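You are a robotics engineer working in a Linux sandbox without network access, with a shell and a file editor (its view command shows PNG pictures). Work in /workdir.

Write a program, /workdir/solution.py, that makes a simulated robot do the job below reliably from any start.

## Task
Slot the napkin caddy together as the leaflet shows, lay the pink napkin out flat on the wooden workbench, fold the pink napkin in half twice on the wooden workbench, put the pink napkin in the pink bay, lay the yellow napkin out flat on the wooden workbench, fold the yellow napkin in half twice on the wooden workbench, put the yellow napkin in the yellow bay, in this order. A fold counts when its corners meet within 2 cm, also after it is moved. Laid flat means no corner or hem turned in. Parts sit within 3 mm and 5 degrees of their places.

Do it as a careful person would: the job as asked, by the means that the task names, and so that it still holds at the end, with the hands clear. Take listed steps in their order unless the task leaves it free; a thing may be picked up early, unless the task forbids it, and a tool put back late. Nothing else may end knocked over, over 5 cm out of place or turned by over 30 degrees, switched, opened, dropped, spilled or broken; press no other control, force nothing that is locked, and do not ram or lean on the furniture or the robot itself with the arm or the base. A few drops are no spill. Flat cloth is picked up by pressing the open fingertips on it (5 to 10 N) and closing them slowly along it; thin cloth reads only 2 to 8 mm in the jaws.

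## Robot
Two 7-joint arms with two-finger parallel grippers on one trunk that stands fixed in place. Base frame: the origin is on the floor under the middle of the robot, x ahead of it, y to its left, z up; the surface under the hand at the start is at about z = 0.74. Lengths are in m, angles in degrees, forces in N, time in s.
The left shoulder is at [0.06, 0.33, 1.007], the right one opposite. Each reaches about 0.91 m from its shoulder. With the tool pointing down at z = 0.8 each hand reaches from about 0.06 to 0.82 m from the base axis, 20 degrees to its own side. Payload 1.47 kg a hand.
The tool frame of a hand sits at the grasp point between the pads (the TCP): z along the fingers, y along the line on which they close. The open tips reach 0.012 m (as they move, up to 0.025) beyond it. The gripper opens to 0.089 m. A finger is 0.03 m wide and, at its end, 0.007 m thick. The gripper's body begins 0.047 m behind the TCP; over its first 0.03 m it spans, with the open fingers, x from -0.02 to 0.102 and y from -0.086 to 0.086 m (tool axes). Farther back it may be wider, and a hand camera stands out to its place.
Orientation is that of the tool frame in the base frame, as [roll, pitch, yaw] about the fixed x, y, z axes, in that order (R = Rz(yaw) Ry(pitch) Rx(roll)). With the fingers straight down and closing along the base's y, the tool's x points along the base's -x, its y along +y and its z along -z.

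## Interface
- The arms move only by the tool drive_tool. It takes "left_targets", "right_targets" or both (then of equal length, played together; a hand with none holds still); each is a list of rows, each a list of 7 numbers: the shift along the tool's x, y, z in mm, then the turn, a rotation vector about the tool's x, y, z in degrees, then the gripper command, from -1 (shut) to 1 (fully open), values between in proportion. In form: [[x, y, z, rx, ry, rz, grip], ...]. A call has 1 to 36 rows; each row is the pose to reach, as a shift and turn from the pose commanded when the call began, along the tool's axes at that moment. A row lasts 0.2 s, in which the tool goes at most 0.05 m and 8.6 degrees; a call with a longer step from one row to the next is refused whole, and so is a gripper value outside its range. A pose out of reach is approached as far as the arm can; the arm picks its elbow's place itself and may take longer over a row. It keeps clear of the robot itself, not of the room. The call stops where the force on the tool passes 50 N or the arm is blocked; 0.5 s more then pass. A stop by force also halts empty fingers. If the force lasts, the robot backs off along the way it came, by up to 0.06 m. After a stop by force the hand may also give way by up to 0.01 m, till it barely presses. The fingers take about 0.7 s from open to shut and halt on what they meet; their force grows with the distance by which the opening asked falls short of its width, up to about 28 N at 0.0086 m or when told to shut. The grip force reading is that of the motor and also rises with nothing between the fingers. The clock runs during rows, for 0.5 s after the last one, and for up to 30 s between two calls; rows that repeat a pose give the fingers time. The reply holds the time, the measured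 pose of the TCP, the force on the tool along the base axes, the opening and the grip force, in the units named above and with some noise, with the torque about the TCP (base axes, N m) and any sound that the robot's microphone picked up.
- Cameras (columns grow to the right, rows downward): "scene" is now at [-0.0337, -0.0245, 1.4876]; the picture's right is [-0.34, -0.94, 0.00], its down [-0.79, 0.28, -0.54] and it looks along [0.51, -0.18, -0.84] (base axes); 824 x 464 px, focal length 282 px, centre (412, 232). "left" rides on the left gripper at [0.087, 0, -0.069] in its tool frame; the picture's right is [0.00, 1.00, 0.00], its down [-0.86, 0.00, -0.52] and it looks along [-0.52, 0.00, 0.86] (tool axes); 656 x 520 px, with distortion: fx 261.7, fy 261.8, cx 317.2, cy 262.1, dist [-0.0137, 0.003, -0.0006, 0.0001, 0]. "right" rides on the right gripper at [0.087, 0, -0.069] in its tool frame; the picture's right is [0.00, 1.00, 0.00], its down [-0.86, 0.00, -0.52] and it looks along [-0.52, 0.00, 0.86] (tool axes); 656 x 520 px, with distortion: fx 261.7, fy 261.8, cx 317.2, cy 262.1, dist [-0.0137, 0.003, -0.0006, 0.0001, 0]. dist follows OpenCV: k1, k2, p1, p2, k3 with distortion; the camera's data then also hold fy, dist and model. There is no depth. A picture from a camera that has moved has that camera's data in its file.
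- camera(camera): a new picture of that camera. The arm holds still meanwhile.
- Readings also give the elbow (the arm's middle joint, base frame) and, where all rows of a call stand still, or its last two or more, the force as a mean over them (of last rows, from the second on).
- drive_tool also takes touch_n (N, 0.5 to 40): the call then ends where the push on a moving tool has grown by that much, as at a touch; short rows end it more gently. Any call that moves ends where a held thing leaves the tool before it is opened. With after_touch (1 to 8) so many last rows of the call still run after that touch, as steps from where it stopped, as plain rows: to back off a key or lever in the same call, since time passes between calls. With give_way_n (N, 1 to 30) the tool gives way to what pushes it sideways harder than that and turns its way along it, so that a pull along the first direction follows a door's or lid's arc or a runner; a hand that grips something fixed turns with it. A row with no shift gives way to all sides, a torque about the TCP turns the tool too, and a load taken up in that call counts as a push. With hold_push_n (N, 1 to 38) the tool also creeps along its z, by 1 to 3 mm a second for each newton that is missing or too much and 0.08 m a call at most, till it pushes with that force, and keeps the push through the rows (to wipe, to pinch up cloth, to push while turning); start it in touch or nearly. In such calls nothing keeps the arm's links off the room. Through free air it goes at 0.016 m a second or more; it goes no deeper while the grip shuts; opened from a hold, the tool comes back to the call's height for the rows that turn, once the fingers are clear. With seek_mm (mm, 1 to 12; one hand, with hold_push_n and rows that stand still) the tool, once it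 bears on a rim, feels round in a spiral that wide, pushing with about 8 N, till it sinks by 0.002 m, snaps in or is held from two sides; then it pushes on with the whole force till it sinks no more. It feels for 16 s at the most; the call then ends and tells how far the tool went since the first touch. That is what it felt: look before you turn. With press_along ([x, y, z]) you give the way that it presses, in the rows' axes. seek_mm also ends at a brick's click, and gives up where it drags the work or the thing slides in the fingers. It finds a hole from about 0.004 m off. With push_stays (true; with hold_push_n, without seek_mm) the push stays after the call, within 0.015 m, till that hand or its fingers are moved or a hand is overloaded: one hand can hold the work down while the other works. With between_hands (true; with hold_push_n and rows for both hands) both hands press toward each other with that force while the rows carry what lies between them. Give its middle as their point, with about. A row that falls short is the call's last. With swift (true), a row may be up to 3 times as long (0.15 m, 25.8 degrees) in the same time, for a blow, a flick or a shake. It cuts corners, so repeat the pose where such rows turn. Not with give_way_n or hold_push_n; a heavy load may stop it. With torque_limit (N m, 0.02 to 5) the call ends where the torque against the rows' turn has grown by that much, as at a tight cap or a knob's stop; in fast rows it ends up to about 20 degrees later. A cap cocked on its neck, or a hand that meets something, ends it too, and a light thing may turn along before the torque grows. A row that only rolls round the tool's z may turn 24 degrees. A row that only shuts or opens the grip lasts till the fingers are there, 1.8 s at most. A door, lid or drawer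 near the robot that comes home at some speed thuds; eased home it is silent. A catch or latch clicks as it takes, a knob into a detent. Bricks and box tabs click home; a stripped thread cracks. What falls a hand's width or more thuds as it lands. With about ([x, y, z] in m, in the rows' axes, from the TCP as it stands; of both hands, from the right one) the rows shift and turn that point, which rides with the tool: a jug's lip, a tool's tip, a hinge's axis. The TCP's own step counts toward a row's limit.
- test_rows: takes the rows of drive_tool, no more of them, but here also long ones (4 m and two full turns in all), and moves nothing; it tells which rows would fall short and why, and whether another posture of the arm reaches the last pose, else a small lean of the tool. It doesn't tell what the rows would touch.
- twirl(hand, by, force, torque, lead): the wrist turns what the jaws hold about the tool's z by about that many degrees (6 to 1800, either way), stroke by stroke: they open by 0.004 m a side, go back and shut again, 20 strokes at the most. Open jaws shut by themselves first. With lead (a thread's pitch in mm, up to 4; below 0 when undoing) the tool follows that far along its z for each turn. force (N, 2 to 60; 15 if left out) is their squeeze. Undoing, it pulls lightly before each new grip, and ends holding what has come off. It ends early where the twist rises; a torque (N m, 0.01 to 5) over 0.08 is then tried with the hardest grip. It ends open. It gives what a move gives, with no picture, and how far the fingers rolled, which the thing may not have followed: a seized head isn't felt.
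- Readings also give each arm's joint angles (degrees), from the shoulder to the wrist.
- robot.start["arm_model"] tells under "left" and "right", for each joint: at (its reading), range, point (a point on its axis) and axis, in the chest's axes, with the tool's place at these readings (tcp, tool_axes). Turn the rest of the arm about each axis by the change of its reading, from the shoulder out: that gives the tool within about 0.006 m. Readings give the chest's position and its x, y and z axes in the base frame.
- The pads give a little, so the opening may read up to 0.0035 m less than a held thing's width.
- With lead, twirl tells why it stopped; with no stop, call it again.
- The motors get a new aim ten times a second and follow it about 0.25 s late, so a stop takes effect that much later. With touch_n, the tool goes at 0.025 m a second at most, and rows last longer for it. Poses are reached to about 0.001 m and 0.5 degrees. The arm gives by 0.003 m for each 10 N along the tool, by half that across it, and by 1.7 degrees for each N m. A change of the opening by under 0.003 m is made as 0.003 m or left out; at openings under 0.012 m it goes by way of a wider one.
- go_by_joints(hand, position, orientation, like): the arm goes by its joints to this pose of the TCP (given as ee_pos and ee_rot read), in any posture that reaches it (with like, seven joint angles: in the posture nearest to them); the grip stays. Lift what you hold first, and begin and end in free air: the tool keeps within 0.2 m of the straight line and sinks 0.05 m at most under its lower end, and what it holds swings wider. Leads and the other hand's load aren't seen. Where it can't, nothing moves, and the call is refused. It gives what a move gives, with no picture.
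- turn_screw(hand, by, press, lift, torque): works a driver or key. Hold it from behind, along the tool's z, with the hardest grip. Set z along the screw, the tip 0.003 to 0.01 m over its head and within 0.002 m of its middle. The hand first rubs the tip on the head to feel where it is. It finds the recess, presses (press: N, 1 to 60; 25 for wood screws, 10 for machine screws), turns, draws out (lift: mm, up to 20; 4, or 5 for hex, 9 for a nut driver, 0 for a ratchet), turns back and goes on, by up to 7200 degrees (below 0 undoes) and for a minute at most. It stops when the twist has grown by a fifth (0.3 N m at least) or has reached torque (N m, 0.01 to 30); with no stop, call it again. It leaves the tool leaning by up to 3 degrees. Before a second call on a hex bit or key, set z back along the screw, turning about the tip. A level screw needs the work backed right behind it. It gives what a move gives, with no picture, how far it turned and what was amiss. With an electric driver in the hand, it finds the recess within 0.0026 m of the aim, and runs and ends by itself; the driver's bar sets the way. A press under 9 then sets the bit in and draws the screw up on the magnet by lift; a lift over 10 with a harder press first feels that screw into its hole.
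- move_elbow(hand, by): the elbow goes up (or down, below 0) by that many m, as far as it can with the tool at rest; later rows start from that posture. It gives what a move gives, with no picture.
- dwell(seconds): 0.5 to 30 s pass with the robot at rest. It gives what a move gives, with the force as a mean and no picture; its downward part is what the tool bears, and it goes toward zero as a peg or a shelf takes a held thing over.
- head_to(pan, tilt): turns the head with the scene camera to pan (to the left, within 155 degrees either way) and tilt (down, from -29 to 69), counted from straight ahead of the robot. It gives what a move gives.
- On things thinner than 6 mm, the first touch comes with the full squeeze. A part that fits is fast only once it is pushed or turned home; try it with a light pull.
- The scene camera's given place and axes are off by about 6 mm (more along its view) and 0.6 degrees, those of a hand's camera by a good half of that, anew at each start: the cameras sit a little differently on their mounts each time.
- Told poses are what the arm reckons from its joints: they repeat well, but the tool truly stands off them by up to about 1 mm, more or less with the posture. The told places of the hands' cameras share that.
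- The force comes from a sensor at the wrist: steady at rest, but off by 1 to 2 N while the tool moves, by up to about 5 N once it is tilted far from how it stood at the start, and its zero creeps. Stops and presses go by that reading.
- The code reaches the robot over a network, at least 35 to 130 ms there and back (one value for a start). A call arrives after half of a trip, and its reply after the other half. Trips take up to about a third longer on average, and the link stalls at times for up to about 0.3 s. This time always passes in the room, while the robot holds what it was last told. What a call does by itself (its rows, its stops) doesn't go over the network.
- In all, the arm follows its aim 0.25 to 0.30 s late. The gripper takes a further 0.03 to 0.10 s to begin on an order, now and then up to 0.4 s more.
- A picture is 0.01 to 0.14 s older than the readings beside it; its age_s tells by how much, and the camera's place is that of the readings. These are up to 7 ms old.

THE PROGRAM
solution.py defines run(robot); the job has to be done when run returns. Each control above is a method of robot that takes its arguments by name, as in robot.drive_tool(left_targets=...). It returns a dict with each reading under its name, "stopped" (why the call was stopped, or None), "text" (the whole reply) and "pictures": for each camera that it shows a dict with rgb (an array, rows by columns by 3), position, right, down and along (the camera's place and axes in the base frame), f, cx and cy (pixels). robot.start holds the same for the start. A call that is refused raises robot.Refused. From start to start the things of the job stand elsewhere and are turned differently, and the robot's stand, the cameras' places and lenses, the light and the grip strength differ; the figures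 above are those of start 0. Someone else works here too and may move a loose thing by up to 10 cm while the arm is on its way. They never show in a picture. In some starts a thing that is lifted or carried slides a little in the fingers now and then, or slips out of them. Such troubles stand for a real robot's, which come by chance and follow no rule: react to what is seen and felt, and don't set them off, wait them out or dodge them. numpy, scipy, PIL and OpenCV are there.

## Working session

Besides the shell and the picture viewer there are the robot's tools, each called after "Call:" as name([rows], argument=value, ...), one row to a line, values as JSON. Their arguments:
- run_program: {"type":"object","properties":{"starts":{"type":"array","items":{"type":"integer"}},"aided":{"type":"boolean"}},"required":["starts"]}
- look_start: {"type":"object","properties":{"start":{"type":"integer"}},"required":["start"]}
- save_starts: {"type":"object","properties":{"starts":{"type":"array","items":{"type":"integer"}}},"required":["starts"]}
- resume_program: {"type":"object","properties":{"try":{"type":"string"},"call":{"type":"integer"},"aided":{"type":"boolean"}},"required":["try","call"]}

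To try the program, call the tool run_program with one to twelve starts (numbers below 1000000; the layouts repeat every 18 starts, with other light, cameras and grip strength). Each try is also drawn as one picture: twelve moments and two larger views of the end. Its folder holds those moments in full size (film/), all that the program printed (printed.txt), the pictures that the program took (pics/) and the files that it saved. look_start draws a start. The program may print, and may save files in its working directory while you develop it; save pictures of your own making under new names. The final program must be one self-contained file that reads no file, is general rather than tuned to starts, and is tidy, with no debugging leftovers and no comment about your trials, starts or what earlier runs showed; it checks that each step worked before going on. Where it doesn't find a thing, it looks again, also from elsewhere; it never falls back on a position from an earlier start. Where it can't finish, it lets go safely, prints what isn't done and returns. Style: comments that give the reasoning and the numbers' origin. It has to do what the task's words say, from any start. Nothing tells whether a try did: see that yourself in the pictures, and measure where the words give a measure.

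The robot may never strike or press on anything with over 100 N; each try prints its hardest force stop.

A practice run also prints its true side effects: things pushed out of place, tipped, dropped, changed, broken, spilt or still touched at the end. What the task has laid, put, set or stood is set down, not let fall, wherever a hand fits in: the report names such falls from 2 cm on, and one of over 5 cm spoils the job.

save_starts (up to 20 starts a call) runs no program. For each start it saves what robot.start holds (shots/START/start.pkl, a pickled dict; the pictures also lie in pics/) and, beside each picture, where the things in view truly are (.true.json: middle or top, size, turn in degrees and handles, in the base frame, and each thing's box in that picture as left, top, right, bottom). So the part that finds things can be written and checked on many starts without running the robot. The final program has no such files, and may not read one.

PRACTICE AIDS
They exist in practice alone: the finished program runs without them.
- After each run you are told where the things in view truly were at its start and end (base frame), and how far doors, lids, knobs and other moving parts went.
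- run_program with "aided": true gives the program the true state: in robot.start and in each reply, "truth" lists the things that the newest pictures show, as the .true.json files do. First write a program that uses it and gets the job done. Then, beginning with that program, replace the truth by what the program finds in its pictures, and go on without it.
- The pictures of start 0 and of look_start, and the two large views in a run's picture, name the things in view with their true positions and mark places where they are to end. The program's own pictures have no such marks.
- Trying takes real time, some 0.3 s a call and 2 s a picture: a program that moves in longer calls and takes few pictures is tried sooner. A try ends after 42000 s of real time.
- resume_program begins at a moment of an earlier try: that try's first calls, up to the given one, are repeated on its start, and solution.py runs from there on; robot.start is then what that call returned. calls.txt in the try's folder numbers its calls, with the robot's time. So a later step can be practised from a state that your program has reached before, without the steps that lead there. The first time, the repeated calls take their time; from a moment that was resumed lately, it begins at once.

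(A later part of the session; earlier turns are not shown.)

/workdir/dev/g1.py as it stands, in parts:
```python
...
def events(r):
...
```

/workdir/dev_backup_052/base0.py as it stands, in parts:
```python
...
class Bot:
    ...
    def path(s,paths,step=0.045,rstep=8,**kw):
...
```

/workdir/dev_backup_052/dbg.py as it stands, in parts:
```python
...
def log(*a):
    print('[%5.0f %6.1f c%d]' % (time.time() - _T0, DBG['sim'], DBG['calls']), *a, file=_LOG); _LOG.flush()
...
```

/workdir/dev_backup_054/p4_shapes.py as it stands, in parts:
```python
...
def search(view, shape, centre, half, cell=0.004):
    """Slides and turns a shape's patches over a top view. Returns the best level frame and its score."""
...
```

View /workdir/dev/v.png

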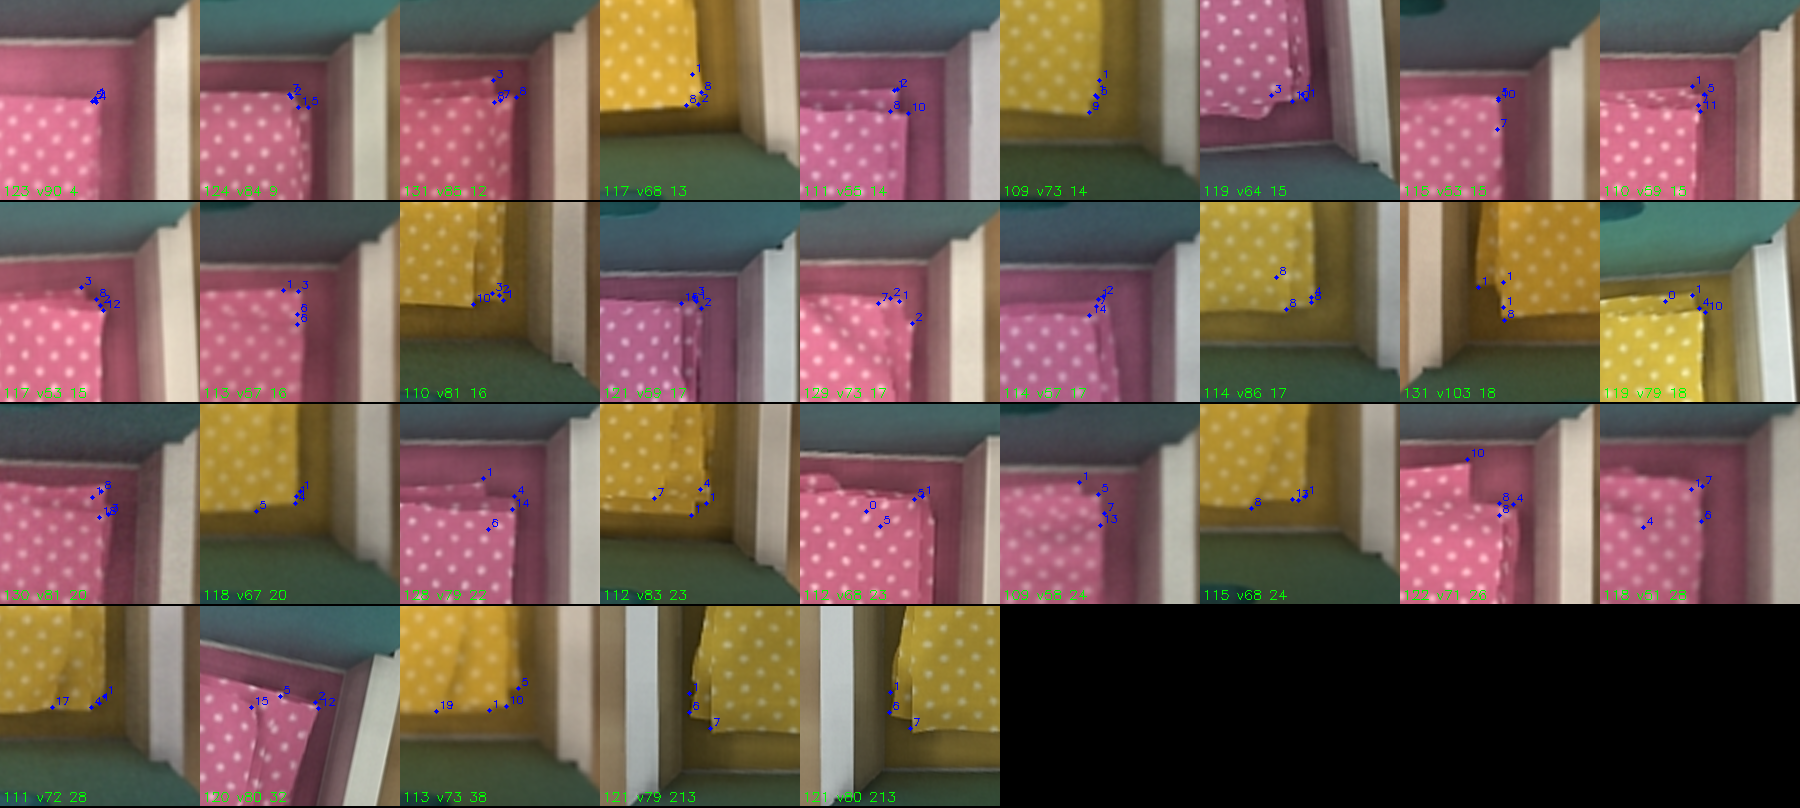

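```bash
cd /workdir; cat > dev/h5.py <<'EOF'
import sys,re,glob; sys.path.insert(0,'/workdir/dev'); import g1, numpy as np
for r in sys.argv[1:]:
    ev=g1.events(r); s=[]
    for i,e in enumerate(ev):
        if e[0]=='FLAT':
            c=e[1]; far=np.argsort(-c[:,0]); o=sorted(far[:2],key=lambda i:-c[i,1])+sorted(far[2:],key=lambda i:-c[i,1]); c=c[o]
            lip=[x for x in ev[i:i+3] if x[0]=='LIP']
            rect=[x for x in ev[:i] if x[0]=='RECT'][-1][1]
            a=[float(x) for x in re.findall(r'-?[\d.]+',rect)]
            if lip: s.append('v%d z%s L%s sz%.0f'%(e[2],'/'.join('%d'%round(z-740) for z in c[:,2]),'/'.join('%.0f'%(float(x)*1e4) for x in re.findall(r'-?\d\.\d+',lip[0][1])[:2]),a[3]))
    print(r[-3:],' | '.join(s))
EOF
python3 dev/h5.py runs/052_start* runs/054_start*
```

```text
108 
109 v48 z10/11/1/5 L16/16 sz248 | v65 z11/10/1/1 L16/16 sz252
110 v51 z9/4/3/4 L16/16 sz254 | v73 z4/9/2/1 L16/16 sz255
111 v46 z8/15/1/6 L17/17 sz250 | v64 z10/11/1/1 L17/17 sz248
112 v58 z10/1/2/7 L15/15 sz251 | v75 z3/10/1/1 L0/15 sz250
113 v49 z13/11/1/10 L16/16 sz250 | v64 z10/9/1/8 L16/16 sz253
114 v44 z1/16/1/1 L4/16 sz249 | v49 z12/12/7/1 L16/16 sz253 | v78 z1/1/12/6 L0/16 sz249
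115 v45 z11/15/1/12 L15/15 sz252 | v60 z11/10/1/1 L15/15 sz249
116 v68 z1/1/5/0 L15/20 sz252 | v74 z3/11/10/14 L15/15 sz250 | v88 z5/14/1/0 L0/20 sz251
117 v45 z12/18/11/1 L15/15 sz253 | v60 z11/3/1/1 L15/15 sz250
118 v43 z1/2/1/14 L16/16 sz252 | v59 z11/12/1/1 L16/16 sz254
119 v56 z6/10/7/15 L17/17 sz252 | v71 z11/8/1/1 L17/17 sz251
120 v44 z10/9/1/7 L15/15 sz250 | v54 z12/10/8/7 L15/15 sz252 | v70 z11/10/3/1 L15/15 sz252 | v90 z11/10/1/9 L15/15 sz252
121 v48 z11/7/1/1 L16/16 sz253 | v68 z10/10/1/2 L16/16 sz254
122 v54 z1/1/1/1 L0/0 sz253 | v60 z9/9/9/9 L15/0 sz252 | v78 z11/4/10/1 L15/0 sz254 | v90 z8/5/6/1 L15/0 sz254
123 v44 z12/10/1/8 L17/17 sz252 | v58 z8/10/10/10 L19/17 sz252 | v80 z8/14/1/11 L17/17 sz253
124 v74 z1/1/2/10 L0/15 sz252
125 v43 z10/11/7/7 L16/16 sz254 | v57 z10/8/10/10 L16/16 sz251 | v69 z12/11/9/6 L16/16 sz250
126 v63 z9/6/7/1 L15/15 sz252
127 v53 z10/10/1/10 L17/17 sz253 | v72 z11/9/8/10 L17/17 sz249
128 v43 z12/12/1/11 L15/15 sz252 | v69 z1/1/1/1 L0/0 sz250 | v94 z1/8/1/1 L0/15 sz253
129 v50 z11/9/1/12 L17/17 sz252 | v63 z10/9/1/1 L17/17 sz250 | v95 z8/1/6/1 L17/17 sz251
130 v45 z10/9/1/1 L17/17 sz253 | v71 z10/10/1/1 L17/17 sz251
131 v55 z9/10/1/15 L17/17 sz253 | v75 z4/11/2/11 L17/17 sz251 | v92 z11/7/1/1 L17/17 sz252
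```

```bash
cd /workdir; python3 dev/sum.py runs/054_start122 runs/054_start128 | sed -E 's/IRON IRON IRON IRON/I4/g; s/ c[0-9]+ / /g; s/ \*\*([A-Z0-9]+) \[[^]]*\]/ *\1/g; s/ R\([^)]*\)//g'
```

```text
== runs/054_start122 CAL0.4 SPACE 0.297 0.606 0.119 0.459  | v37 0.25  | v39 0.36 0.0 ONE p15  | v40 0.58 2.5 STRA+50 p19,22 w222,19,22  | v41 0.99 2.5 FLIP-0 p19,15 w219,19,15  | v42 0.96 I4 I4  | v43 0.97  | v44 0.97 2.5 STRA-1 p15,19 w219,15,19  | v45 0.99 2.4 STRA+1 p15,19 w231,15,19  | v46 0.99 2.5 STRA+1 p15,19 w231,15,19  | v47 0.99 2.4 STRA+1 p15,22 w225,15,19  | v48 0.98 2.5 STRA+1 p15,19 w233,15,19  | v49 0.98 2.5 STRA+1 p15,19 w230,15,19  | v50 0.98 2.4 STRA+1 p15,19 w233,15,19  | v51 0.98 2.4 STRA+0 p15,19 w225,15,19  | v52 0.96 2.4 FLIP+1 p15,15 w229,15,15  | v53 0.98 I4 I4  | v54 0.98 *FLAT l0,0,31 p22,19 I4  | v56 0.51 SPOILT the first fold of the pink napkin is uneven  | v57 0.51 2.3 STRA-5 p19,19 w225,19,19  | v58 0.57 2.5 FLIP+1 p19,19 w216,19,19  | v59 0.96 I4 I4  | v60 0.98 *FLAT l15,0,61 p19 IRON IRON IRON  | v62 0.51 *FOLD1  | v63 0.51 over-8  | v64 0.5 over19 f19 IRON IRON  | v66 0.27 *FOLD2  | v67 0.27 over16 f33 o30,33 BAY *INBAY SPACE 0.297 0.606 0.119 0.458  | v74 0.25 0.0 ONE p15 !!c796  row 8 (row 8: the arm is stretched; short by 0.025 m and 0.0 degrees)  | v75 0.59 1.1 STRA+53 p19,22 w143,19,22  | v76 0.92 2.3 FLIP-1 p22,19 w205,22,19  | v77 0.95 I4 I4  | v78 0.98 *FLAT l15,0,35 p19 IRON IRON IRON  | v80 0.5 *FOLD1  | v81 0.49 over-24  | v82 0.5 over6  | v83 0.5 over6  | v84 0.5 over12  | v85 0.5 over14 SPOILT the folded yellow napkin could not be slid to the ben  | v86 0.5 0.8 ONE p19  | v87 0.46 2.4 FLIP-19 p89,19 w220,85,19  | v88 0.96  | v89 0.96 I4 I4  | v90 0.98 *FLAT l15,0,6 p19 IRON IRON IRON  | v92 0.51 *FOLD1  | v93 0.5 over-35  |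 v94 0.51 over8  | v95 0.51 over8  | v96 0.51 over8  | v97 0.51 over7 SPOILT the folded yellow napkin could not be slid to the ben  | v98 0.51 2.4 FLIP+1 p19,0 p19,33 !!c1130 1: the arm would meet the other arm; short by 0.005 m and 0.0 degrees) w229,19,33  | v99 0.48 2.2 FLIP+45 p0,0 p22,44 w203,22,41  | v100 0.45 1.4 ONE p19  | v101 0.4 0.5 FLIP+22 p19,19 w176,19,19  | v102 0.85 FAILED dev time limit
== runs/054_start128 CAL0.6 SPACE 0.247 0.566 0.220 0.559  | v37 0.21  | v39 0.25 0.0 ONE p15  | v40 0.57 0.8 STRA-25 p20,15 w214,20,15  | v41 0.77 2.5 FLIP-14 p20,20 w220,20,20  | v42 0.95 I4 I4  | v43 0.97 *FLAT l15,15,36 IRON IRON  | v45 0.51 *FOLD1  | v46 0.52 over22 f24 IRON IRON  | v48 0.27 SPOILT the second fold of the pink napkin is uneven  | v49 0.27 0.0 ONE p20  | v50 0.34 1.6 FLIP-35 p29,20 w252,29,20  | v51 0.55 2.4 FLIP-48 p15,15 w215,15,15  | v52 0.98 I4 I4  | v53 0.98  | v54 0.98 2.5 STRA+1 p24,20 w217,24,20  | v55 0.97 2.5 FLIP-1 p20,20 w216,20,20  | v56 0.94 I4 I4  | v57 0.96  | v58 0.96 2.5 STRA+1 p20,15 w218,20,15  | v59 0.96 2.4 FLIP-1 p15,15 w224,15,15  | v60 0.98 IRON IRON !!c604 2: the arm would meet the other arm; short by 0.013 m and 0.0 degrees) !!c605 1: the arm would meet the other arm; short by 0.038 m and 1.0 degrees) !!c606 1: the arm would meet the other arm; short by 0.019 m and 0.0 degrees) !!c607 1: the arm would meet the other arm; short by 0.038 m and 0.0 degrees) !!c608 the arm would meet the robot's body; short by 0.038 m and 0.0 degrees) I4 IRON IRON  | v61 0.98  | v62 0.98 2.5 STRA-1 p20,20 w216,20,20  | v63 0.99 2.5 FLIP+0 p15,20 w217,15,20  | v64 0.95 I4 I4  | v65 0.97  | v66 0.97 2.5 STRA-3 p20,15 w217,20,15  | v67 0.96 2.4 FLIP-2 p15,15 w228,15,15  | v68 0.97 I4 I4  | v69 0.98 *FLAT l0,0,30 p20,20 I4  | v71 0.49 *FOLD1  | v72 0.48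 over22 f20 IRON IRON  | v74 0.26 *FOLD2  | v75 0.26 over18 f33 o29,33 BAY *INBAY SPACE 0.249 0.566 0.220 0.559  | v82 0.21 0.0 ONE p15  | v83 0.39 1.8 STRA-25 p20,24 w140,20,24  | v84 0.5 1.0 STRA+2 p20,97 w185,20,97  | v85 0.76 1.7 STRA+8 p20,20 w217,20,20  | v86 0.96 2.3 FLIP-0 p24,20 w215,24,20  | v87 0.95 I4 I4  | v88 0.98  | v89 0.98 2.5 STRA+0 p15,20 w217,15,20  | v90 0.98 2.5 STRA+4 p15,20 w222,15,20  | v91 0.98 2.5 STRA+5 p15,20 w215,15,20  | v92 0.97 2.3 FLIP+2 p15,20 w226,15,20  | v93 0.98 I4 I4  | v94 0.97 *FLAT l0,15,44 p20 FAILED dev time limit
```

```bash
cd /workdir; cat > dev/h6.py <<'EOF'
import sys,re,ast,numpy as np
# per run: each open state as z of A/B/C/D and near-corner shortness, with the lays between
for r in sys.argv[1:]:
    out=[]; pic=0; pend=[]
    for l in open(r+'/log.txt'):
        if ' pic v' in l: pic=int(l.split('pic v')[1][:3])
        m=re.search(r'STATE seen area ([\d.]+).* d \[[^\]]*\] (\[\[.*\]\])',l)
        if m:
            c=np.array(ast.literal_eval(m.group(2)))*1000
            if float(m.group(1))>0.9:
                far=np.argsort(-c[:,0]); o=sorted(far[:2],key=lambda i:-c[i,1])+sorted(far[2:],key=lambda i:-c[i,1]); c=c[o]
                out+=pend; pend=[]; out.append('[%s]'%' '.join('%d'%round(z-740) for z in c[:,2]))
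            else: pend=pend[-3:]
        elif '] TWO' in l: w=l.split('] TWO')[1].split(); pend.append(w[0][0]+'%+.0f'%float(w[-1]))
        elif '] ONE' in l: pend.append('O')
        elif '] WIDTH' in l: pend[-1]+='(%s)'%','.join('%.0f'%(float(x)*1e4) for x in re.findall(r'-?\d\.\d+',l.split('WIDTH')[1])[1:])
        elif '] IRON' in l and (not pend or pend[-1]!='i'): pend.append('i')
        elif 'STATE FLAT' in l: out.append('OK\n     ')
    print(r[-3:],' '.join(out))
EOF
python3 dev/h6.py runs/054_start1{20,21,23,24,25,26,27,29,30,31}
```

```text
120 O S-20(23,19) F-7(23,19) [13 12 1 18] [13 12 1 18] i [10 9 1 7] OK
      i O F-20(23,23) [11 13 10 9] [11 13 10 8] i [12 10 8 7] OK
      i O S-12(19,23) F+52(23,30) [12 12 1 17] [12 13 1 17] i [11 5 1 12] [11 5 1 12] S+0(15,15) [13 7 1 14] F-88(19,23) [12 11 8 1] [12 11 6 1] i [11 10 3 1] OK
      i O F+20(23,15) [11 1 1 1] i [12 1 1 1] [12 1 1 1] S-2(19,23) [13 1 1 1] F-0(23,23) [12 12 1 13] i [11 10 1 9] OK
      i O S-17(15,27) F-64(19,23) [8 13 11 1] i [1 11 9 1] [1 11 9 1] S+3(19,15) [3 11 12 1] S-2(23,15) [16 11 14 1] S-2(15,15) [3 9 13 1] S-2(19,15) [1 10 12 1]
121 O S-8(23,23) F+48(23,21) [15 18 10 3] [14 18 10 3] i [10 15 7 3] [10 15 7 3] S+3(16,91) [13 10 7 3] F+91(23,21) [12 11 1 1] i [11 7 1 1] OK
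      S-4(21,31) O S+10(23,83) F-38(21,23) [14 13 1 5] i [10 10 1 2] OK
     
123 O F-36(19,91) i [12 13 1 8] [12 13 1 8] i [12 10 1 8] OK
      i O S-45(19,19) F-15(19,19) [5 1 1 1] i [1 1 1 1] [1 1 1 1] S+0(19,19) [2 1 1 1] F+0(17,19) [7 14 13 14] i [8 10 10 10] OK
      F+12(17,19) O S+11(24,19) F+18(19,17) [13 9 1 11] i [9 18 1 10] i [7 16 1 11] [7 16 1 11] S+1(17,19) [9 20 1 11] F-0(19,19) [15 1 1 1] [15 1 3 1] i [11 1 1 1] [11 1 1 1] S+1(17,19) [13 1 1 1] F-2(19,84) [15 17 1 15] i [8 14 1 11] OK
      i O F+3(19,17) [1 1 1 1] i [1 1 1 1] i [1 1 1 1] [1 1 1 1]
124 O S+6(20,24) F-30(69,15) F+4(24,20) [13 1 11 3] [13 1 9 3] i [11 1 8 4] [11 1 8 4] S+0(15,20) [11 1 8 4] S+0(15,20) [10 1 8 4] S+1(15,20) [10 1 8 4] F+1(20,20) [1 10 1 13] [1 9 1 13] i [1 7 1 10] [1 7 1 10] S+0(20,0) O S-7(20,20) F-31(80,15) [15 1 10 9] [15 1 10 7] i [9 1 9 6] [9 1 9 6] S-1(97,24) [15 1 13 5] F+1(15,20) i [1 1 3 10] [1 1 2 10] i [1 1 2 10] OK
      i O S+36(28,24) F+8(20,20) [10 7 4 1] [10 7 4 1] i [12 5 3 1] i [12 5 2 1] [12 5 2 1] S-0(15,20) [17 11 3 1]
125 O S+39(20,16) [2 1 1 2] F+1(24,20) [13 12 11 7] i [10 11 7 7] OK
      i O S-49(24,88) F-22(16,16) [1 1 1 6] i [1 1 1 4] [1 1 1 4] S-2(20,20) [1 1 1 4] F+1(24,20) [12 13 14 13] i [10 8 10 10] OK
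      O F-38(16,20) F+51(20,100) S+94(24,20) [1 13 1 5] F+3(20,20) [11 12 15 9] i [12 11 9 6] OK
     
126 O F-12(21,21) F-49(21,21) [16 13 7 8] i [2 9 5 8] i [2 9 5 7] [2 9 5 7] S-3(15,15) [6 11 6 7] S-1(15,15) [8 9 6 8] S+0(15,15) [14 9 6 8] S-3(15,15) [9 9 6 8] S-3(15,15) [9 8 6 8] S-3(15,15) [5 9 6 8] S-3(15,15) [9 8 6 8] S-2(15,15) [14 8 6 8] S-3(15,15) [5 9 6 8] S-4(15,15) [6 9 6 8] S-0(15,15) [9 9 6 8] S-2(15,15) [7 10 6 8] S-93(21,21) [2 18 4 5] F+0(21,21) [10 8 11 1] i [9 6 7 1] OK
      F+8(21,21) F+52(25,15) S-1(21,25) F+8(21,21) [11 1 9 10] i [5 1 8 9] i [5 1 8 9] [5 1 8 9] S+90(21,21) [11 6 9 1] F+2(15,68) [5 11 6 12] i [1 14 1 10] [1 14 1 10] S-4(21,21) [1 18 1 10] F-1(21,15) [11 5 14 1] i [12 1 10 1]
127 O S-3(21,21) F+41(88,17) F+14(21,21) [13 6 1 1] [13 7 2 1] i [8 1 1 1] [8 1 1 1] S-2(17,84) [8 1 1 1] S+2(17,21) [7 1 1 1] F+4(21,21) [14 11 1 11] i [10 10 1 10] OK
      i O F-27(21,21) F+56(21,21) [13 7 2 1] i [10 4 1 1] [10 4 1 1] S+0(17,17) [11 7 1 1] S+0(17,17) [10 8 1 1] S-0(17,17) [10 6 1 1] S+3(17,17) [8 5 1 1] S+2(17,17) [8 7 1 1] S+93(21,21) [1 1 1 5] F-0(21,21) [13 11 11 13] i [11 9 8 10] OK
     
129 O F+2(19,19) F+51(24,19) [14 1 1 1] i [11 1 1 1] i [11 1 1 1] [11 1 1 1] S-2(17,36) [10 1 1 1] F+2(19,19) [13 17 1 20] [13 16 1 20] i [11 9 1 12] OK
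      O F-19(19,19) F+21(19,17) F+5(19,19) [11 13 1 4] [11 13 1 4] i [10 9 2 1] i [10 9 1 1] OK
      S+4(24,24) O S+9(89,24) F-39(19,19) [13 2 12 13] F+8(19,17) [7 1 8 1] i [5 1 7 1] [5 1 7 1] S-1(17,19) [10 2 6 1] S+3(17,19) [8 2 7 1] F+4(24,19) [9 12 7 11] i [1 13 7 6] [1 13 7 6] S+1(19,19) [13 11 7 6] F+4(19,19) [14 3 5 4] [14 3 5 4] i [8 1 6 1] OK
     
130 O S-30(20,26) F-0(20,79) [13 3 1 1] F-2(23,20) [13 14 1 1] i [10 9 1 1] OK
      i F-0(20,20) F-36(17,26) F-15(20,20) [13 16 1 1] [13 16 1 2] i [10 9 1 1] [10 9 1 1] S-0(17,17) [11 12 1 1] S+4(17,17) [9 12 1 1] S+4(17,20) [9 13 1 1] S+3(17,17) [9 26 1 1] S+3(17,20) [9 21 1 1] S+4(17,20) [9 18 1 1] S+2(17,17) [9 11 1 1] S+5(17,20) [9 20 1 1] S+3(17,20) [9 17 1 1] S+3(17,20) [10 20 1 1] S+2(17,20) [10 16 1 1] S+3(17,20) [10 21 1 1] S+2(17,20) [9 20 1 1] S+3(17,20) [9 17 1 1] S+2(17,20) [13 20 1 1] F+2(20,23) [13 12 1 1] i [10 10 1 1] OK
      F-44(20,23) O S-8(17,23) F+7(89,20) [12 12 1 3] i [1 14 1 6] [1 14 1 6] S-3(33,17) [1 9 1 5]
131 O S+6(24,24) O S-10(20,85) [17 1 4 1] F-2(24,20) [12 16 1 19] [12 16 1 19] i [9 10 1 15] OK
      O S-14(20,37) F+3(99,24) S+5(85,17) [14 1 5 1] S-2(17,20) [13 1 6 1] F+1(3,20) O F+22(20,17) [14 1 11 1] i [8 1 12 1] i [8 1 12 1] [8 1 12 1] S-2(17,24) [12 1 12 1] F-0(20,20) [11 16 5 17] i [4 11 2 11] OK
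      i O S-14(20,20) [2 1 1 1] F-1(20,20) [12 21 8 3] i [11 7 1 1] OK
     
```

```bash
cd /workdir; python3 dev/uvw.py runs/051_start* runs/052_start* 2>&1 | sed -E 's/\| (over|held) [^|]*//g' | head -50; for r in runs/05[124]_start*; do echo -n "${r: -3} "; grep "STATE FOLD2" $r/log.txt | sed -E 's/\[ *([0-9]+) +([0-9.]+) c([0-9]+)\].*/\1r \2s c\3;/' | tr '\n' ' '; done; echo
```

```text
101 v75 same 3.1 | f2 -2,4,1 -1,2,6 -6,1,15 | edge -3,4,1 1,2,9 -2,-3,20 | bay -1,0,1 5,-6,7 3,-14,17 
101 v90 FLIP 3.7 | f2 2,1,0 3,-3,1 2,-3,9 | edge 4,2,1 5,-3,2 11,-5,14 | bay 7,0,2 10,-3,0 16,-6,8 
106 v59 FLIP 3.5 | f2 0,-3,1 -15,-3,2 1,-1,10 | edge 0,-3,2 -14,-3,5 3,-1,14 | bay 4,-2,1 -1,3,2 17,-6,4 
106 v75 same 3.2 | f2 2,-3,1 0,6,2 -3,0,2 | edge 1,-2,0 1,7,3 -3,0,5 | bay 3,-1,0 4,2,3 4,-8,3 
t90 v67 same 2.9 | f2 7,5,-1 6,3,0 -23,-10,18 | edge 6,5,-3 5,2,-1 -23,-10,18 | bay 5,3,0 20,-128,-4 -19,-101,-5 
t90 v82 same 3.2 | f2 1,-2,1 2,-1,2 -8,-10,3 | edge 1,-2,2 2,-1,5 -4,-9,8 | bay 2,-4,0 2,-4,3 0,-16,3 
t91 v61 FLIP 2.9 | f2 2,-1,0 2,4,3 1,-3,7 | edge 2,-1,0 3,3,4 2,-4,9 | bay 4,1,2 9,1,6 14,-6,6 
t91 v96 same 3.3 | f2 -2,-2,1 -1,3,3 -4,-4,16 | edge -3,-2,1 -1,2,2 -3,-4,15 | bay -2,-1,1 3,-2,4 -4,-14,16 
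t93 v57 FLIP 3.1 | f2 4,-5,2 1,-2,4 1,-5,5 | edge 4,-5,2 2,-2,8 3,-6,9 | bay 6,1,10 2,4,12 13,-4,12 
t93 v92 same 4.1 | f2 0,-2,1 -4,-2,1 -7,-2,14 | edge 0,-2,1 0,-1,9 -3,-1,24 | bay 0,-1,1 -2,-6,2 -20,-28,17 
t95 v64 FLIP 3.2 | f2 0,2,5 -2,-2,8 -3,-2,14 | edge 2,1,5 2,-2,11 2,-4,16 | bay 2,5,11 6,0,14 9,-1,16 
t95 v79 same 3.2 | f2 7,8,3 5,2,3 8,8,4 | edge 11,8,6 9,2,10 12,8,10 | bay 9,6,2 10,0,3 15,-1,4 
t98 v52 FLIP 3.2 | f2 3,-5,0 3,0,5 -2,-3,6 | edge 2,-5,0 3,-1,5 -2,-4,6 | bay 9,-1,-1 17,-1,3 15,-5,4 
t98 v69 same 3.2 | f2 2,8,1 3,5,8 2,10,10 | edge 1,9,0 7,6,6 6,10,14 | bay 3,7,1 5,0,8 6,-2,8 
109 v58 FLIP 3.6 | f2 3,2,1 3,2,3 0,1,13 | edge 3,1,0 4,2,3 5,-4,11 | bay 6,3,6 14,1,8 20,-6,12 
109 v73 same 3.2 | f2 3,2,0 2,3,4 7,1,7 | edge 4,2,0 3,3,8 8,2,11 | bay 6,-2,0 6,-2,4 11,-6,8 
110 v59 FLIP 3.2 | f2 -1,-2,4 -2,3,4 -1,1,6 | edge 1,-1,7 0,3,8 2,0,11 | bay 3,0,4 8,3,6 12,-1,10 
110 v81 same 3.2 | f2 0,-4,1 -4,-2,2 -4,-7,12 | edge 0,-4,1 -3,-3,3 -2,-8,13 | bay -2,-2,1 -3,-5,2 0,-14,9 
111 v55 FLIP 3.1 | f2 1,5,0 4,4,3 0,6,8 | edge 0,5,-1 4,4,5 1,5,11 | bay -1,7,-2 10,4,6 10,3,7 
111 v72 same 3.1 | f2 2,-4,1 1,-2,5 -4,-14,18 | edge 6,-4,5 8,-2,13 4,-15,28 | bay 3,-2,0 4,-6,3 1,-24,16 
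112 v68 FLIP 3.7 | f2 -13,-15,-3 -5,7,-2 -10,-15,20 | edge -13,-15,1 -5,6,4 -18,-22,14 | bay -11,-14,0 2,4,4 -5,-19,5 
112 v83 same 3.7 | f2 3,-7,1 -8,2,3 -8,-15,11 | edge 4,-7,3 -6,2,8 -5,-15,18 | bay 5,-6,0 -6,-3,3 -2,-22,6 
113 v57 FLIP 3.2 | f2 1,-2,1 2,5,2 1,-3,8 | edge 1,-1,0 3,5,1 2,-3,8 | bay 4,0,0 14,1,3 15,-5,5 
113 v73 same 3.2 | f2 10,-13,-4 6,-1,7 -1,-25,19 | edge 7,-12,-7 7,0,6 4,-27,18 | bay 10,-11,-4 6,-6,5 6,-35,14 
114 v57 FLIP 3.6 | f2 2,5,0 4,9,3 -2,6,3 | edge 2,4,0 6,9,11 1,5,11 | bay 5,4,7 10,8,12 9,6,13 
114 v86 same 3.2 | f2 -11,-14,4 -2,2,3 -3,-2,5 | edge -10,-13,7 -2,1,2 -2,-5,4 | bay -9,-15,4 1,-1,4 4,-11,4 
115 v53 FLIP 3.2 | f2 3,3,0 2,2,4 -2,3,12 | edge 3,2,0 2,2,6 -1,2,13 | bay 11,0,-3 13,1,2 14,2,6 
115 v68 same 3.2 | f2 1,-7,1 -3,1,2 -2,-14,9 | edge 1,-8,1 -1,0,7 0,-17,14 | bay 1,-5,0 1,-3,2 3,-23,7 
117 v53 FLIP 3.0 | f2 5,-4,0 3,0,5 -2,-5,12 | edge 7,-3,2 8,1,11 6,-4,14 | bay 5,-2,4 4,1,10 11,-7,9 
117 v68 same 3.0 | f2 6,5,0 4,7,7 5,6,7 | edge 6,5,0 5,7,9 7,5,9 | bay 12,1,1 6,2,7 11,-4,7 
118 v51 FLIP 3.2 | f2 4,-2,3 -15,-22,2 -4,-8,21 | edge 5,-2,3 -14,-23,3 -3,-7,19 | bay 14,0,-1 -2,-23,2 14,-3,5 
118 v67 same 3.2 | f2 2,-3,0 1,0,4 0,-12,5 | edge 3,-4,0 3,0,7 2,-13,10 | bay 2,-2,0 4,-3,3 7,-19,4 
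119 v64 same 3.6 | f2 1,4,1 -12,-10,2 -10,5,7 | edge 1,4,0 -11,-11,3 -9,3,7 | bay 2,2,0 -1,-13,2 1,-6,9 
119 v79 FLIP 3.1 | f2 2,-3,5 -1,2,7 -7,-15,15 | edge 4,-4,4 2,1,6 -2,-15,17 | bay 3,-1,6 9,-2,9 8,-13,10 
(np.False_, 'f2') 18 median B A C 2,-2,1 0,2,3 -4,-3,10
(np.False_, 'edge') 18 median B A C 1,-2,1 2,2,6 -2,-4,14
(np.False_, 'over') 18 median B A C 2,-3,1 2,-1,1 0,-10,1
(np.False_, 'held') 18 median B A C 3,-1,-1 4,-6,2 3,-16,-3
(np.False_, 'bay') 18 median B A C 3,-1,0 4,-3,3 3,-14,8
(np.True_, 'f2') 16 median B A C 2,-2,0 2,2,3 -2,-3,10
(np.True_, 'edge') 16 median B A C 2,-1,1 2,2,5 2,-4,12
(np.True_, 'over') 16 median B A C 3,-2,1 2,-1,1 2,-6,2
(np.True_, 'held') 16 median B A C 4,5,2 9,10,5 12,14,16
(np.True_, 'bay') 16 median B A C 5,0,2 9,1,6 14,-5,8
101 3207r 1073.7s c611; 4498r 1405.6s c784; 102 104 106 1740r 601.8s c358; 3084r 910.5s c520; t90 3938r 1138.4s c606; 5025r 1451.1s c762; t91 1852r 607.6s c368; 5599r 1577.4s c861; t93 2520r 775.1s c459; 5368r 1656.7s c937; t95 2894r 851.8s c479; 3953r 1125.2s c621; t98 1711r 570.3s c338; 3458r 1009.9s c570; t99 108 109 2244r 658.5s c368; 4114r 1008.4s c549; 110 3223r 842.9s c477; 5899r 1465.1s c791; 111 2507r 691.6s c400; 4723r 1124.7s c626; 112 4230r 1048.2s c566; 6289r 1594.0s c847; 113 3355r 859.3s c497; 4887r 1153.2s c651; 114 3165r 856.8s c490; 6852r 1792.3s c978; 115 2324r 667.0s c374; 3978r 966.0s c530; 116 117 1788r 579.2s c339; 3633r 897.7s c500; 118 1935r 604.6s c352; 4002r 1010.0s c559; 119 2599r 745.9s c443; 4256r 1033.9s c596; 120 3892r 1354.8s c779; 121 2213r 796.3s c483; 3821r 1229.1s c721; 122 3870r 1360.7s c744; 123 5761r 1864.5s c1061; 124 4778r 1692.9s c908; 125 126 127 128 4739r 1603.2s c880; 129 3869r 1336.3s c770; 130 5436r 1783.2s c973; 131 5736r 1728.9s c943; 7071r 2103.2s c1144; 
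```

```bash
cd /workdir; cat dev/bf.sh; cat dev/ed.py; grep -n "CAL \|SPACE\|STATE FLAT\|STATE FOLD2\| BAY " runs/052_start109/log.txt | cut -c1-420; sed -n 366,370p runs/052_start109/calls.txt | cut -c1-200
```

```text
#!/bin/sh
# bf.sh exp.py : dev build of everything
cd /workdir; dev/build.sh p1_core.py p2_camera.py p3_hands.py p4_shapes.py p5_assembly.py p6_outline.py p7_flatten.py p8_fold.py p9_run.py dbg.py "$@"
def sub(path, old, new):
    s=open(path).read(); assert s.count(old)==1,(path,old,s.count(old)); open(path,'w').write(s.replace(old,new))
def between(path, a, b, new):
    s=open(path).read(); i=s.index(a); j=s.index(b,i) if b else len(s); open(path,'w').write(s[:i]+new+s[j:])
P1,P2,P3,P4,P5,P6,P7,P8,P9=['/workdir/dev/'+n+'.py' for n in ('p1_core','p2_camera','p3_hands','p4_shapes','p5_assembly','p6_outline','p7_flatten','p8_fold','p9_run')]
44:[  119   65.8 c43] CAL [ 0.4725 -0.29    0.748 ] -0.050173508081006714 {'left': array([-4.758 ,  1.7607, -0.6373, -0.1532, -0.3003,  0.1095]), 'right': array([ 1.6499, -1.3468, -6.2391, -0.2568,  0.0547, -0.2238])} 0.4341710284554921
236:[  724  318.4 c196] SPACE {'near': np.float64(0.24852731996774674), 'end': np.float64(0.558), 'y': np.float64(0.1900006729011979), 'left': np.float64(0.40900067138671875), 'other_napkin': inf, 'release': np.float64(0.48902731996774673), 'middle': array([0.3963, 0.19  ])}
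414:[ 1936  589.8 c334] STATE FLAT open 0.97 top 0.753 d [244, 253, 247, 253, 349, 356] [[0.513, 0.317, 0.75], [0.269, 0.312, 0.741], [0.278, 0.059, 0.745], [0.525, 0.064, 0.751]] 
459:[ 2244  658.5 c368] STATE FOLD2 open 0.24 top 0.755 d [10, 13, 3, 2, 4, 12] [[0.295, 0.173, 0.745], [0.298, 0.174, 0.755], [0.298, 0.175, 0.742], [0.295, 0.173, 0.743]] 
528:[ 3019  763.2 c423] BAY [ 0.474  -0.2898  0.748 ] -0.04899349241351778 [  0.3965  -0.3346   0.792   -0.049    0.     -16.       0.    ]
547:[ 3152  786.9 c437] SPACE {'near': np.float64(0.2484226170182228), 'end': np.float64(0.55), 'y': np.float64(0.18011462910080636), 'left': np.float64(0.40911465454101564), 'other_napkin': inf, 'release': np.float64(0.4889226170182228), 'middle': array([0.3962, 0.1801])}
649:[ 3827  938.2 c514] STATE FLAT open 0.97 top 0.752 d [248, 253, 247, 253, 358, 349] [[0.265, 0.311, 0.741], [0.513, 0.306, 0.751], [0.514, 0.053, 0.75], [0.267, 0.058, 0.741]] 
695:[ 4114 1008.4 c549] STATE FOLD2 open 0.26 top 0.758 d [6, 4, 3, 9, 8, 5] [[0.291, 0.176, 0.748], [0.296, 0.174, 0.745], [0.295, 0.175, 0.741], [0.298, 0.177, 0.741]] 
729:[ 4523 1062.8 c576] BAY [ 0.4733 -0.2894  0.748 ] -0.2414325458165683 [   0.5506   -0.3346    0.792  -180.2414    0.       16.        0.    ]
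366 657.2 s go_by_joints
367 658.5 s drive_tool
368 658.6 s camera
369 660.9 s drive_tool
370 662.1 s drive_tool
```

```bash
cd /workdir; grep -n "turn=" dev/p[1-9]*.py | grep -v p7_cloth | cut -c1-160 | grep -v "def "; cat > dev/h7.py <<'EOF'
import sys,re,ast,numpy as np
for r in sys.argv[1:]:
    out=[]
    for l in open(r+'/log.txt'):
        if '] SPACE' in l: a=[float(x) for x in re.findall(r'-?\d\.\d+',l.split('SPACE')[1])]; near=a[0]; out.append('\n  near %.3f depth %.3f y %.3f rel %.0f:'%(a[0],a[1]-a[0],a[2],1000*(a[4]-a[0])))
        m=re.search(r'STATE seen area ([\d.]+).* d \[[^\]]*\] (\[\[.*\]\])',l)
        if m:
            c=np.array(ast.literal_eval(m.group(2))); ok=float(m.group(1))>0.93; n=c[np.argsort(c[:,0])[:2]]; n=n[np.argsort(-n[:,1])]
        elif '] TWO' in l and ok: w=l.split('] TWO')[1].split(); out.append('%d/%d%s'%(1000*(n[0,0]-near),1000*(n[1,0]-near),w[0][0]+('' if abs(float(w[-1]))<45 else 't')))
    print(r[-3:],' '.join(out))
EOF
python3 dev/h7.py runs/054_start1*
```

```text
dev/p7_flatten.py:136:    worker.go(hand, pose(), pose(), pose(), pose(to, yaw=start[3] + by), hold_push_n=4, step=0.03, turn=6)
dev/p8_fold.py:123:    worker.go("left", *arc, step=0.02, turn=6)
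120 
  near 0.201 depth 0.309 y -0.056 rel 240: 14/20S 6/27Ft 
  near 0.201 depth 0.309 y -0.056 rel 240: 22/14S 14/15F 14/24S 15/0S 14/-1S 12/0S 14/-1S
121 
  near 0.247 depth 0.305 y 0.260 rel 240: 22/32S 4/9Ft 
  near 0.247 depth 0.305 y 0.260 rel 240:
122 
  near 0.297 depth 0.309 y 0.119 rel 240: 14/15F 20/17S 2/19S 5/19S 6/21S 4/20S 4/20S 6/20S 7/18S 13/18F 
  near 0.297 depth 0.309 y 0.119 rel 240:
123 
  near 0.248 depth 0.302 y 0.199 rel 241: 19/16S 13/12F 15/18S 14/15F 22/20S 23/15F 
  near 0.249 depth 0.301 y 0.200 rel 240: 48/23S
124 
  near 0.197 depth 0.295 y 0.118 rel 240: 10/14S 4/16S 2/16S 9/15F 7/9S 16/11S 18/15F 
  near 0.197 depth 0.295 y 0.119 rel 240: 17/18S 12/15F
125 
  near 0.197 depth 0.315 y 0.121 rel 240: 14/19F 31/19S 12/18F 17/30F
126 
  near 0.249 depth 0.329 y -0.030 rel 240: 32/23S 7/3S 0/3S 13/5S 12/3S 12/4S 14/3S 11/6S 14/5S 15/3S 1/4S 10/4S 15/5St 15/17F 24/16St 18/34F 37/18S 16/18F
127 
  near 0.250 depth 0.302 y 0.069 rel 240: 26/18S 2/15S 9/28F 16/15S 2/9S 0/4S 0/15S 1/18S 0/19St 16/12F
128 
  near 0.247 depth 0.319 y 0.220 rel 241: 18/22S 18/15F 20/20S 19/13F 4/1S 14/15F 32/18S 22/13F 
  near 0.249 depth 0.317 y 0.220 rel 240: 16/19F 23/21S 4/22S 3/25S 15/21F
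129 
  near 0.298 depth 0.294 y 0.219 rel 241: 
  near 0.297 depth 0.297 y 0.219 rel 240: 20/17S -1/18S 11/27F 13/26S 13/33F
130 
  near 0.250 depth 0.302 y 0.105 rel 240: 19/18S 2/23S 2/23S 2/21S 1/23S 1/24S 2/15S 1/26S 1/20S 1/18S 2/17S 0/21S 2/17S 2/24S 2/15S 10/19F 
  near 0.249 depth 0.303 y 0.105 rel 241: 60/40S 24/9F
131 
  near 0.251 depth 0.350 y 0.231 rel 240: 19/10F 12/3S 11/15F 29/28S 18/14F 
  near 0.251 depth 0.350 y 0.220 rel 241: 28/24F
```

```bash
cd /workdir; cat > dev/h8.py <<'EOF'
import sys,re,ast,numpy as np
for r in sys.argv[1:]:
    prev=None; ir=False
    for l in open(r+'/log.txt'):
        if ' pic v' in l: pic=int(l.split('pic v')[1][:3])
        m=re.search(r'STATE seen area ([\d.]+).* d \[[^\]]*\] (\[\[.*\]\])',l)
        if m:
            c=np.array(ast.literal_eval(m.group(2)))*1000
            far=np.argsort(-c[:,0]); o=sorted(far[:2],key=lambda i:-c[i,1])+sorted(far[2:],key=lambda i:-c[i,1]); c=c[o]
            if ir and prev is not None and float(m.group(1))>0.9:
                for k in range(4):
                    if prev[k,2]-740>=5 and c[k,2]-740<=3: print(r[-3:],pic,'ABCD'[k],'z',prev[k,2]-740,'->',c[k,2]-740,'moved',(c[k]-prev[k]-np.median(c-prev,0))[:2].round(), 'sides',[int(np.linalg.norm(c[i]-c[j])) for i,j in((0,1),(0,2),(1,3),(2,3))])
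            prev=c; ir=False
        elif '] IRON' in l: ir=True
        elif '] TWO' in l or '] ONE' in l: ir=False; prev=None
EOF
python3 dev/h8.py runs/052_start1* runs/054_start1*
```

```text
112 75 A z 5.0 -> 3.0 moved [2. 2.] sides [249, 248, 251, 248]
116 50 B z 10.0 -> 1.0 moved [ 10. -12.] sides [248, 253, 251, 255]
116 59 B z 7.0 -> 1.0 moved [ 1. -6.] sides [246, 243, 252, 243]
116 80 C z 17.0 -> 3.0 moved [-15.   2.] sides [243, 254, 249, 251]
117 60 B z 6.0 -> 3.0 moved [-4. -0.] sides [250, 245, 247, 248]
118 43 A z 5.0 -> 1.0 moved [0. 6.] sides [249, 252, 249, 250]
118 43 B z 12.0 -> 2.0 moved [ 1. -0.] sides [249, 252, 249, 250]
119 55 A z 8.0 -> 2.0 moved [4. 2.] sides [240, 241, 242, 251]
120 70 C z 6.0 -> 3.0 moved [-6. -1.] sides [253, 250, 248, 248]
120 100 A z 8.0 -> 1.0 moved [-2.  2.] sides [249, 252, 252, 240]
121 68 D z 5.0 -> 2.0 moved [-6.  0.] sides [250, 246, 249, 251]
123 54 A z 5.0 -> 1.0 moved [1. 0.] sides [248, 250, 255, 252]
124 72 A z 17.0 -> 1.0 moved [2. 8.] sides [246, 249, 246, 254]
124 72 B z 15.0 -> 1.0 moved [29. -6.] sides [246, 249, 246, 254]
126 46 A z 16.0 -> 2.0 moved [10. -0.] sides [247, 250, 250, 247]
126 81 A z 5.0 -> 1.0 moved [ 4. -0.] sides [243, 248, 243, 247]
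126 81 C z 6.0 -> 1.0 moved [-4.  8.] sides [243, 248, 243, 247]
126 85 B z 5.0 -> 1.0 moved [0. 0.] sides [251, 245, 252, 249]
127 48 B z 7.0 -> 1.0 moved [ 3. -7.] sides [245, 248, 250, 251]
129 90 A z 9.0 -> 1.0 moved [2. 0.] sides [247, 254, 244, 250]
130 90 A z 12.0 -> 1.0 moved [ 8. -4.] sides [244, 245, 246, 243]
131 75 C z 5.0 -> 2.0 moved [-2.  2.] sides [248, 251, 248, 248]
131 92 C z 8.0 -> 1.0 moved [-7.  3.] sides [251, 244, 253, 248]
```

```bash
cd /workdir; grep -h " OVER " runs/05[124]_start*/log.txt | sed -E 's/.*OVER //' | awk '{print $2}' | sort | uniq -c | tr '\n' ' '; echo; grep -c " OVER " runs/05[24]_start*/log.txt | tr '\n' ' ' | sed 's/runs.//g; s/.log.txt//g'; echo; grep -h -B3 "50 N" runs/054_start131/log.txt | cut -c1-210
```

```text
      1 0.0021]       1 0.0027]       1 0.0029]       1 0.002]      15 0.0031]      20 0.0032]       5 0.0033]       2 0.003] 
052_start108:0 052_start109:2 052_start110:2 052_start111:2 052_start112:2 052_start113:2 052_start114:2 052_start115:2 052_start116:0 052_start117:2 052_start118:2 052_start119:2 054_start120:1 054_start121:3 054_start122:1 054_start123:1 054_start124:1 054_start125:0 054_start126:0 054_start127:0 054_start128:1 054_start129:1 054_start130:1 054_start131:2 
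[ 1624  525.1 c316]    {'hand': 'right', 'position': [0.3231973304325753, 0.16466841979306374, 0.93], 'orientation': [-178.0, 1.2722218725854067e-14, -93.45316327224518], 'like': [np.float64(61.983977544479956)
[ 1627  526.9 c317]     l[0.32, 0.3071, 0.7999][177.9, 0.1, 91.8] F[-0.1, 0.4, 0.1] o0.0296 j7=96 r[0.3235, 0.1646, 0.7995][-178.2, 0.0, -93.3] F[-0.2, 0.3, -0.4] o0.0299 j7=157 
[ 1630  527.9 c318]     l[0.3198, 0.3071, 0.7676][178.0, 0.2, 91.8] F[0.1, 0.4, 0.0] o0.0296 j7=96 r[0.3232, 0.1644, 0.7682][-178.2, 0.0, -93.4] F[-0.2, 0.2, -0.1] o0.0299 j7=158 
[ 1645  530.0 c319]    {'hold_push_n': 10} l[0.328, 0.3062, 0.7667][178.1, 0.2, 91.7] F[-0.1, 0.1, 0.5] o0.0020 j7=96 r[0.3305, 0.1686, 0.769][-178.0, 0.5, -93.5] F[0.2, 0.5, 2.7] o0.0044 j7=157 stopped in row 
--
[ 1834  572.3 c340]    {'hand': 'right', 'position': [0.3189042343742425, 0.1495366879515512, 0.93], 'orientation': [-178.0, 0.0, -95.64512932896821], 'like': [np.float64(61.635170058993445), 20, 0, 100, 0, 70,
[ 1837  574.2 c341]     l[0.3304, 0.3158, 0.8003][177.9, -0.1, 84.6] F[-0.2, 0.5, -0.3] o0.0299 j7=87 r[0.3187, 0.1497, 0.7997][-177.9, -0.1, -95.4] F[-0.4, 0.1, -0.1] o0.0303 j7=159 
[ 1839  575.1 c342]     l[0.3306, 0.3158, 0.7684][177.9, -0.1, 84.7] F[0.0, 0.1, 0.0] o0.0299 j7=87 r[0.3191, 0.15, 0.7682][-177.9, -0.1, -95.5] F[-0.3, 0.0, 0.3] o0.0303 j7=159 
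[ 1855  577.4 c343]    {'hold_push_n': 10} l[0.3411, 0.3148, 0.7661][178.2, -0.3, 84.6] F[-0.2, 0.1, 1.5] o0.0000 j7=88 r[0.3289, 0.1529, 0.7677][-177.9, 0.3, -95.7] F[-0.7, -0.2, 1.6] o0.0024 j7=159 stopped in
--
[ 6438 1886.2 c1024]    {'hand': 'right', 'position': [0.28887714756972405, 0.12713168389732968, 0.93], 'orientation': [-178.0, 0.0, -82.9879212299165], 'like': [np.float64(63.40374269170374), 20, 0, 100, 0, 70
[ 6440 1888.0 c1025]     l[0.2944, 0.3431, 0.8002][178.0, -0.1, 86.9] F[0.5, 0.2, 0.0] o0.0299 j7=82 r[0.2887, 0.1273, 0.7997][-178.1, -0.1, -83.0] F[-0.1, 0.4, -2.7] o0.0296 j7=149 
[ 6443 1888.9 c1026]     l[0.2948, 0.343, 0.7675][178.1, -0.1, 86.9] F[0.7, 0.3, 0.0] o0.0299 j7=81 r[0.2891, 0.1267, 0.768][-178.1, -0.1, -83.0] F[0.0, 0.5, -2.6] o0.0296 j7=150 
[ 6455 1891.1 c1027]    {'hold_push_n': 10} l[0.3039, 0.3423, 0.766][178.2, -0.1, 86.9] F[-0.6, 0.4, 5.7] o0.0000 j7=82 r[0.2966, 0.1324, 0.7666][-177.7, 0.3, -83.0] F[-0.1, 0.4, -2.3] o0.0020 j7=149 stopped in
```

```bash
cd /workdir; grep -h "50 N" runs/05[124]_start*/log.txt | sed -E 's/.*(stopped in.*)/\1/' | cut -c1-330; grep -c "50 N" runs/05[124]_start*/log.txt | grep -v ":0"; grep -h "hardest" runs/054_start*/printed.txt | head; ls runs/054_start131 | head -5; grep -A2 -E "c319\]" runs/054_start131/log.txt | cut -c1-400
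```

```text
stopped in row 9 (left hand): the force on the tool passed its limit at 50 N (the readings are from after the stop); the commanded pose is now the measured one
stopped in row 9 (left hand): the force on the tool passed its limit at 50 N (the readings are from after the stop); the commanded pose is now the measured one
stopped in row 8 (left hand): the force on the tool passed its limit at 50 N (the readings are from after the stop); the commanded pose is now the measured one
runs/054_start131/log.txt:3
calls.txt
film
film.png
log.txt
pics
[ 1645  530.0 c319]    {'hold_push_n': 10} l[0.328, 0.3062, 0.7667][178.1, 0.2, 91.7] F[-0.1, 0.1, 0.5] o0.0020 j7=96 r[0.3305, 0.1686, 0.769][-178.0, 0.5, -93.5] F[0.2, 0.5, 2.7] o0.0044 j7=157 stopped in row 9 (left hand): the force on the tool passed its limit at 50 N (the readings are from after the stop); the commanded pose is now the measured one
[ 1656  531.5 c320]     l[0.3278, 0.3063, 0.7849][179.8, 0.1, 91.7] F[0.0, 0.2, -0.3] o0.0000 j7=96 r[0.3304, 0.1673, 0.7832][179.8, 0.2, -93.5] F[-0.1, 0.2, -0.4] o0.0017 j7=155 
[ 1656  531.5 c320] PINCH 2 [0.0, 0.0017]
```

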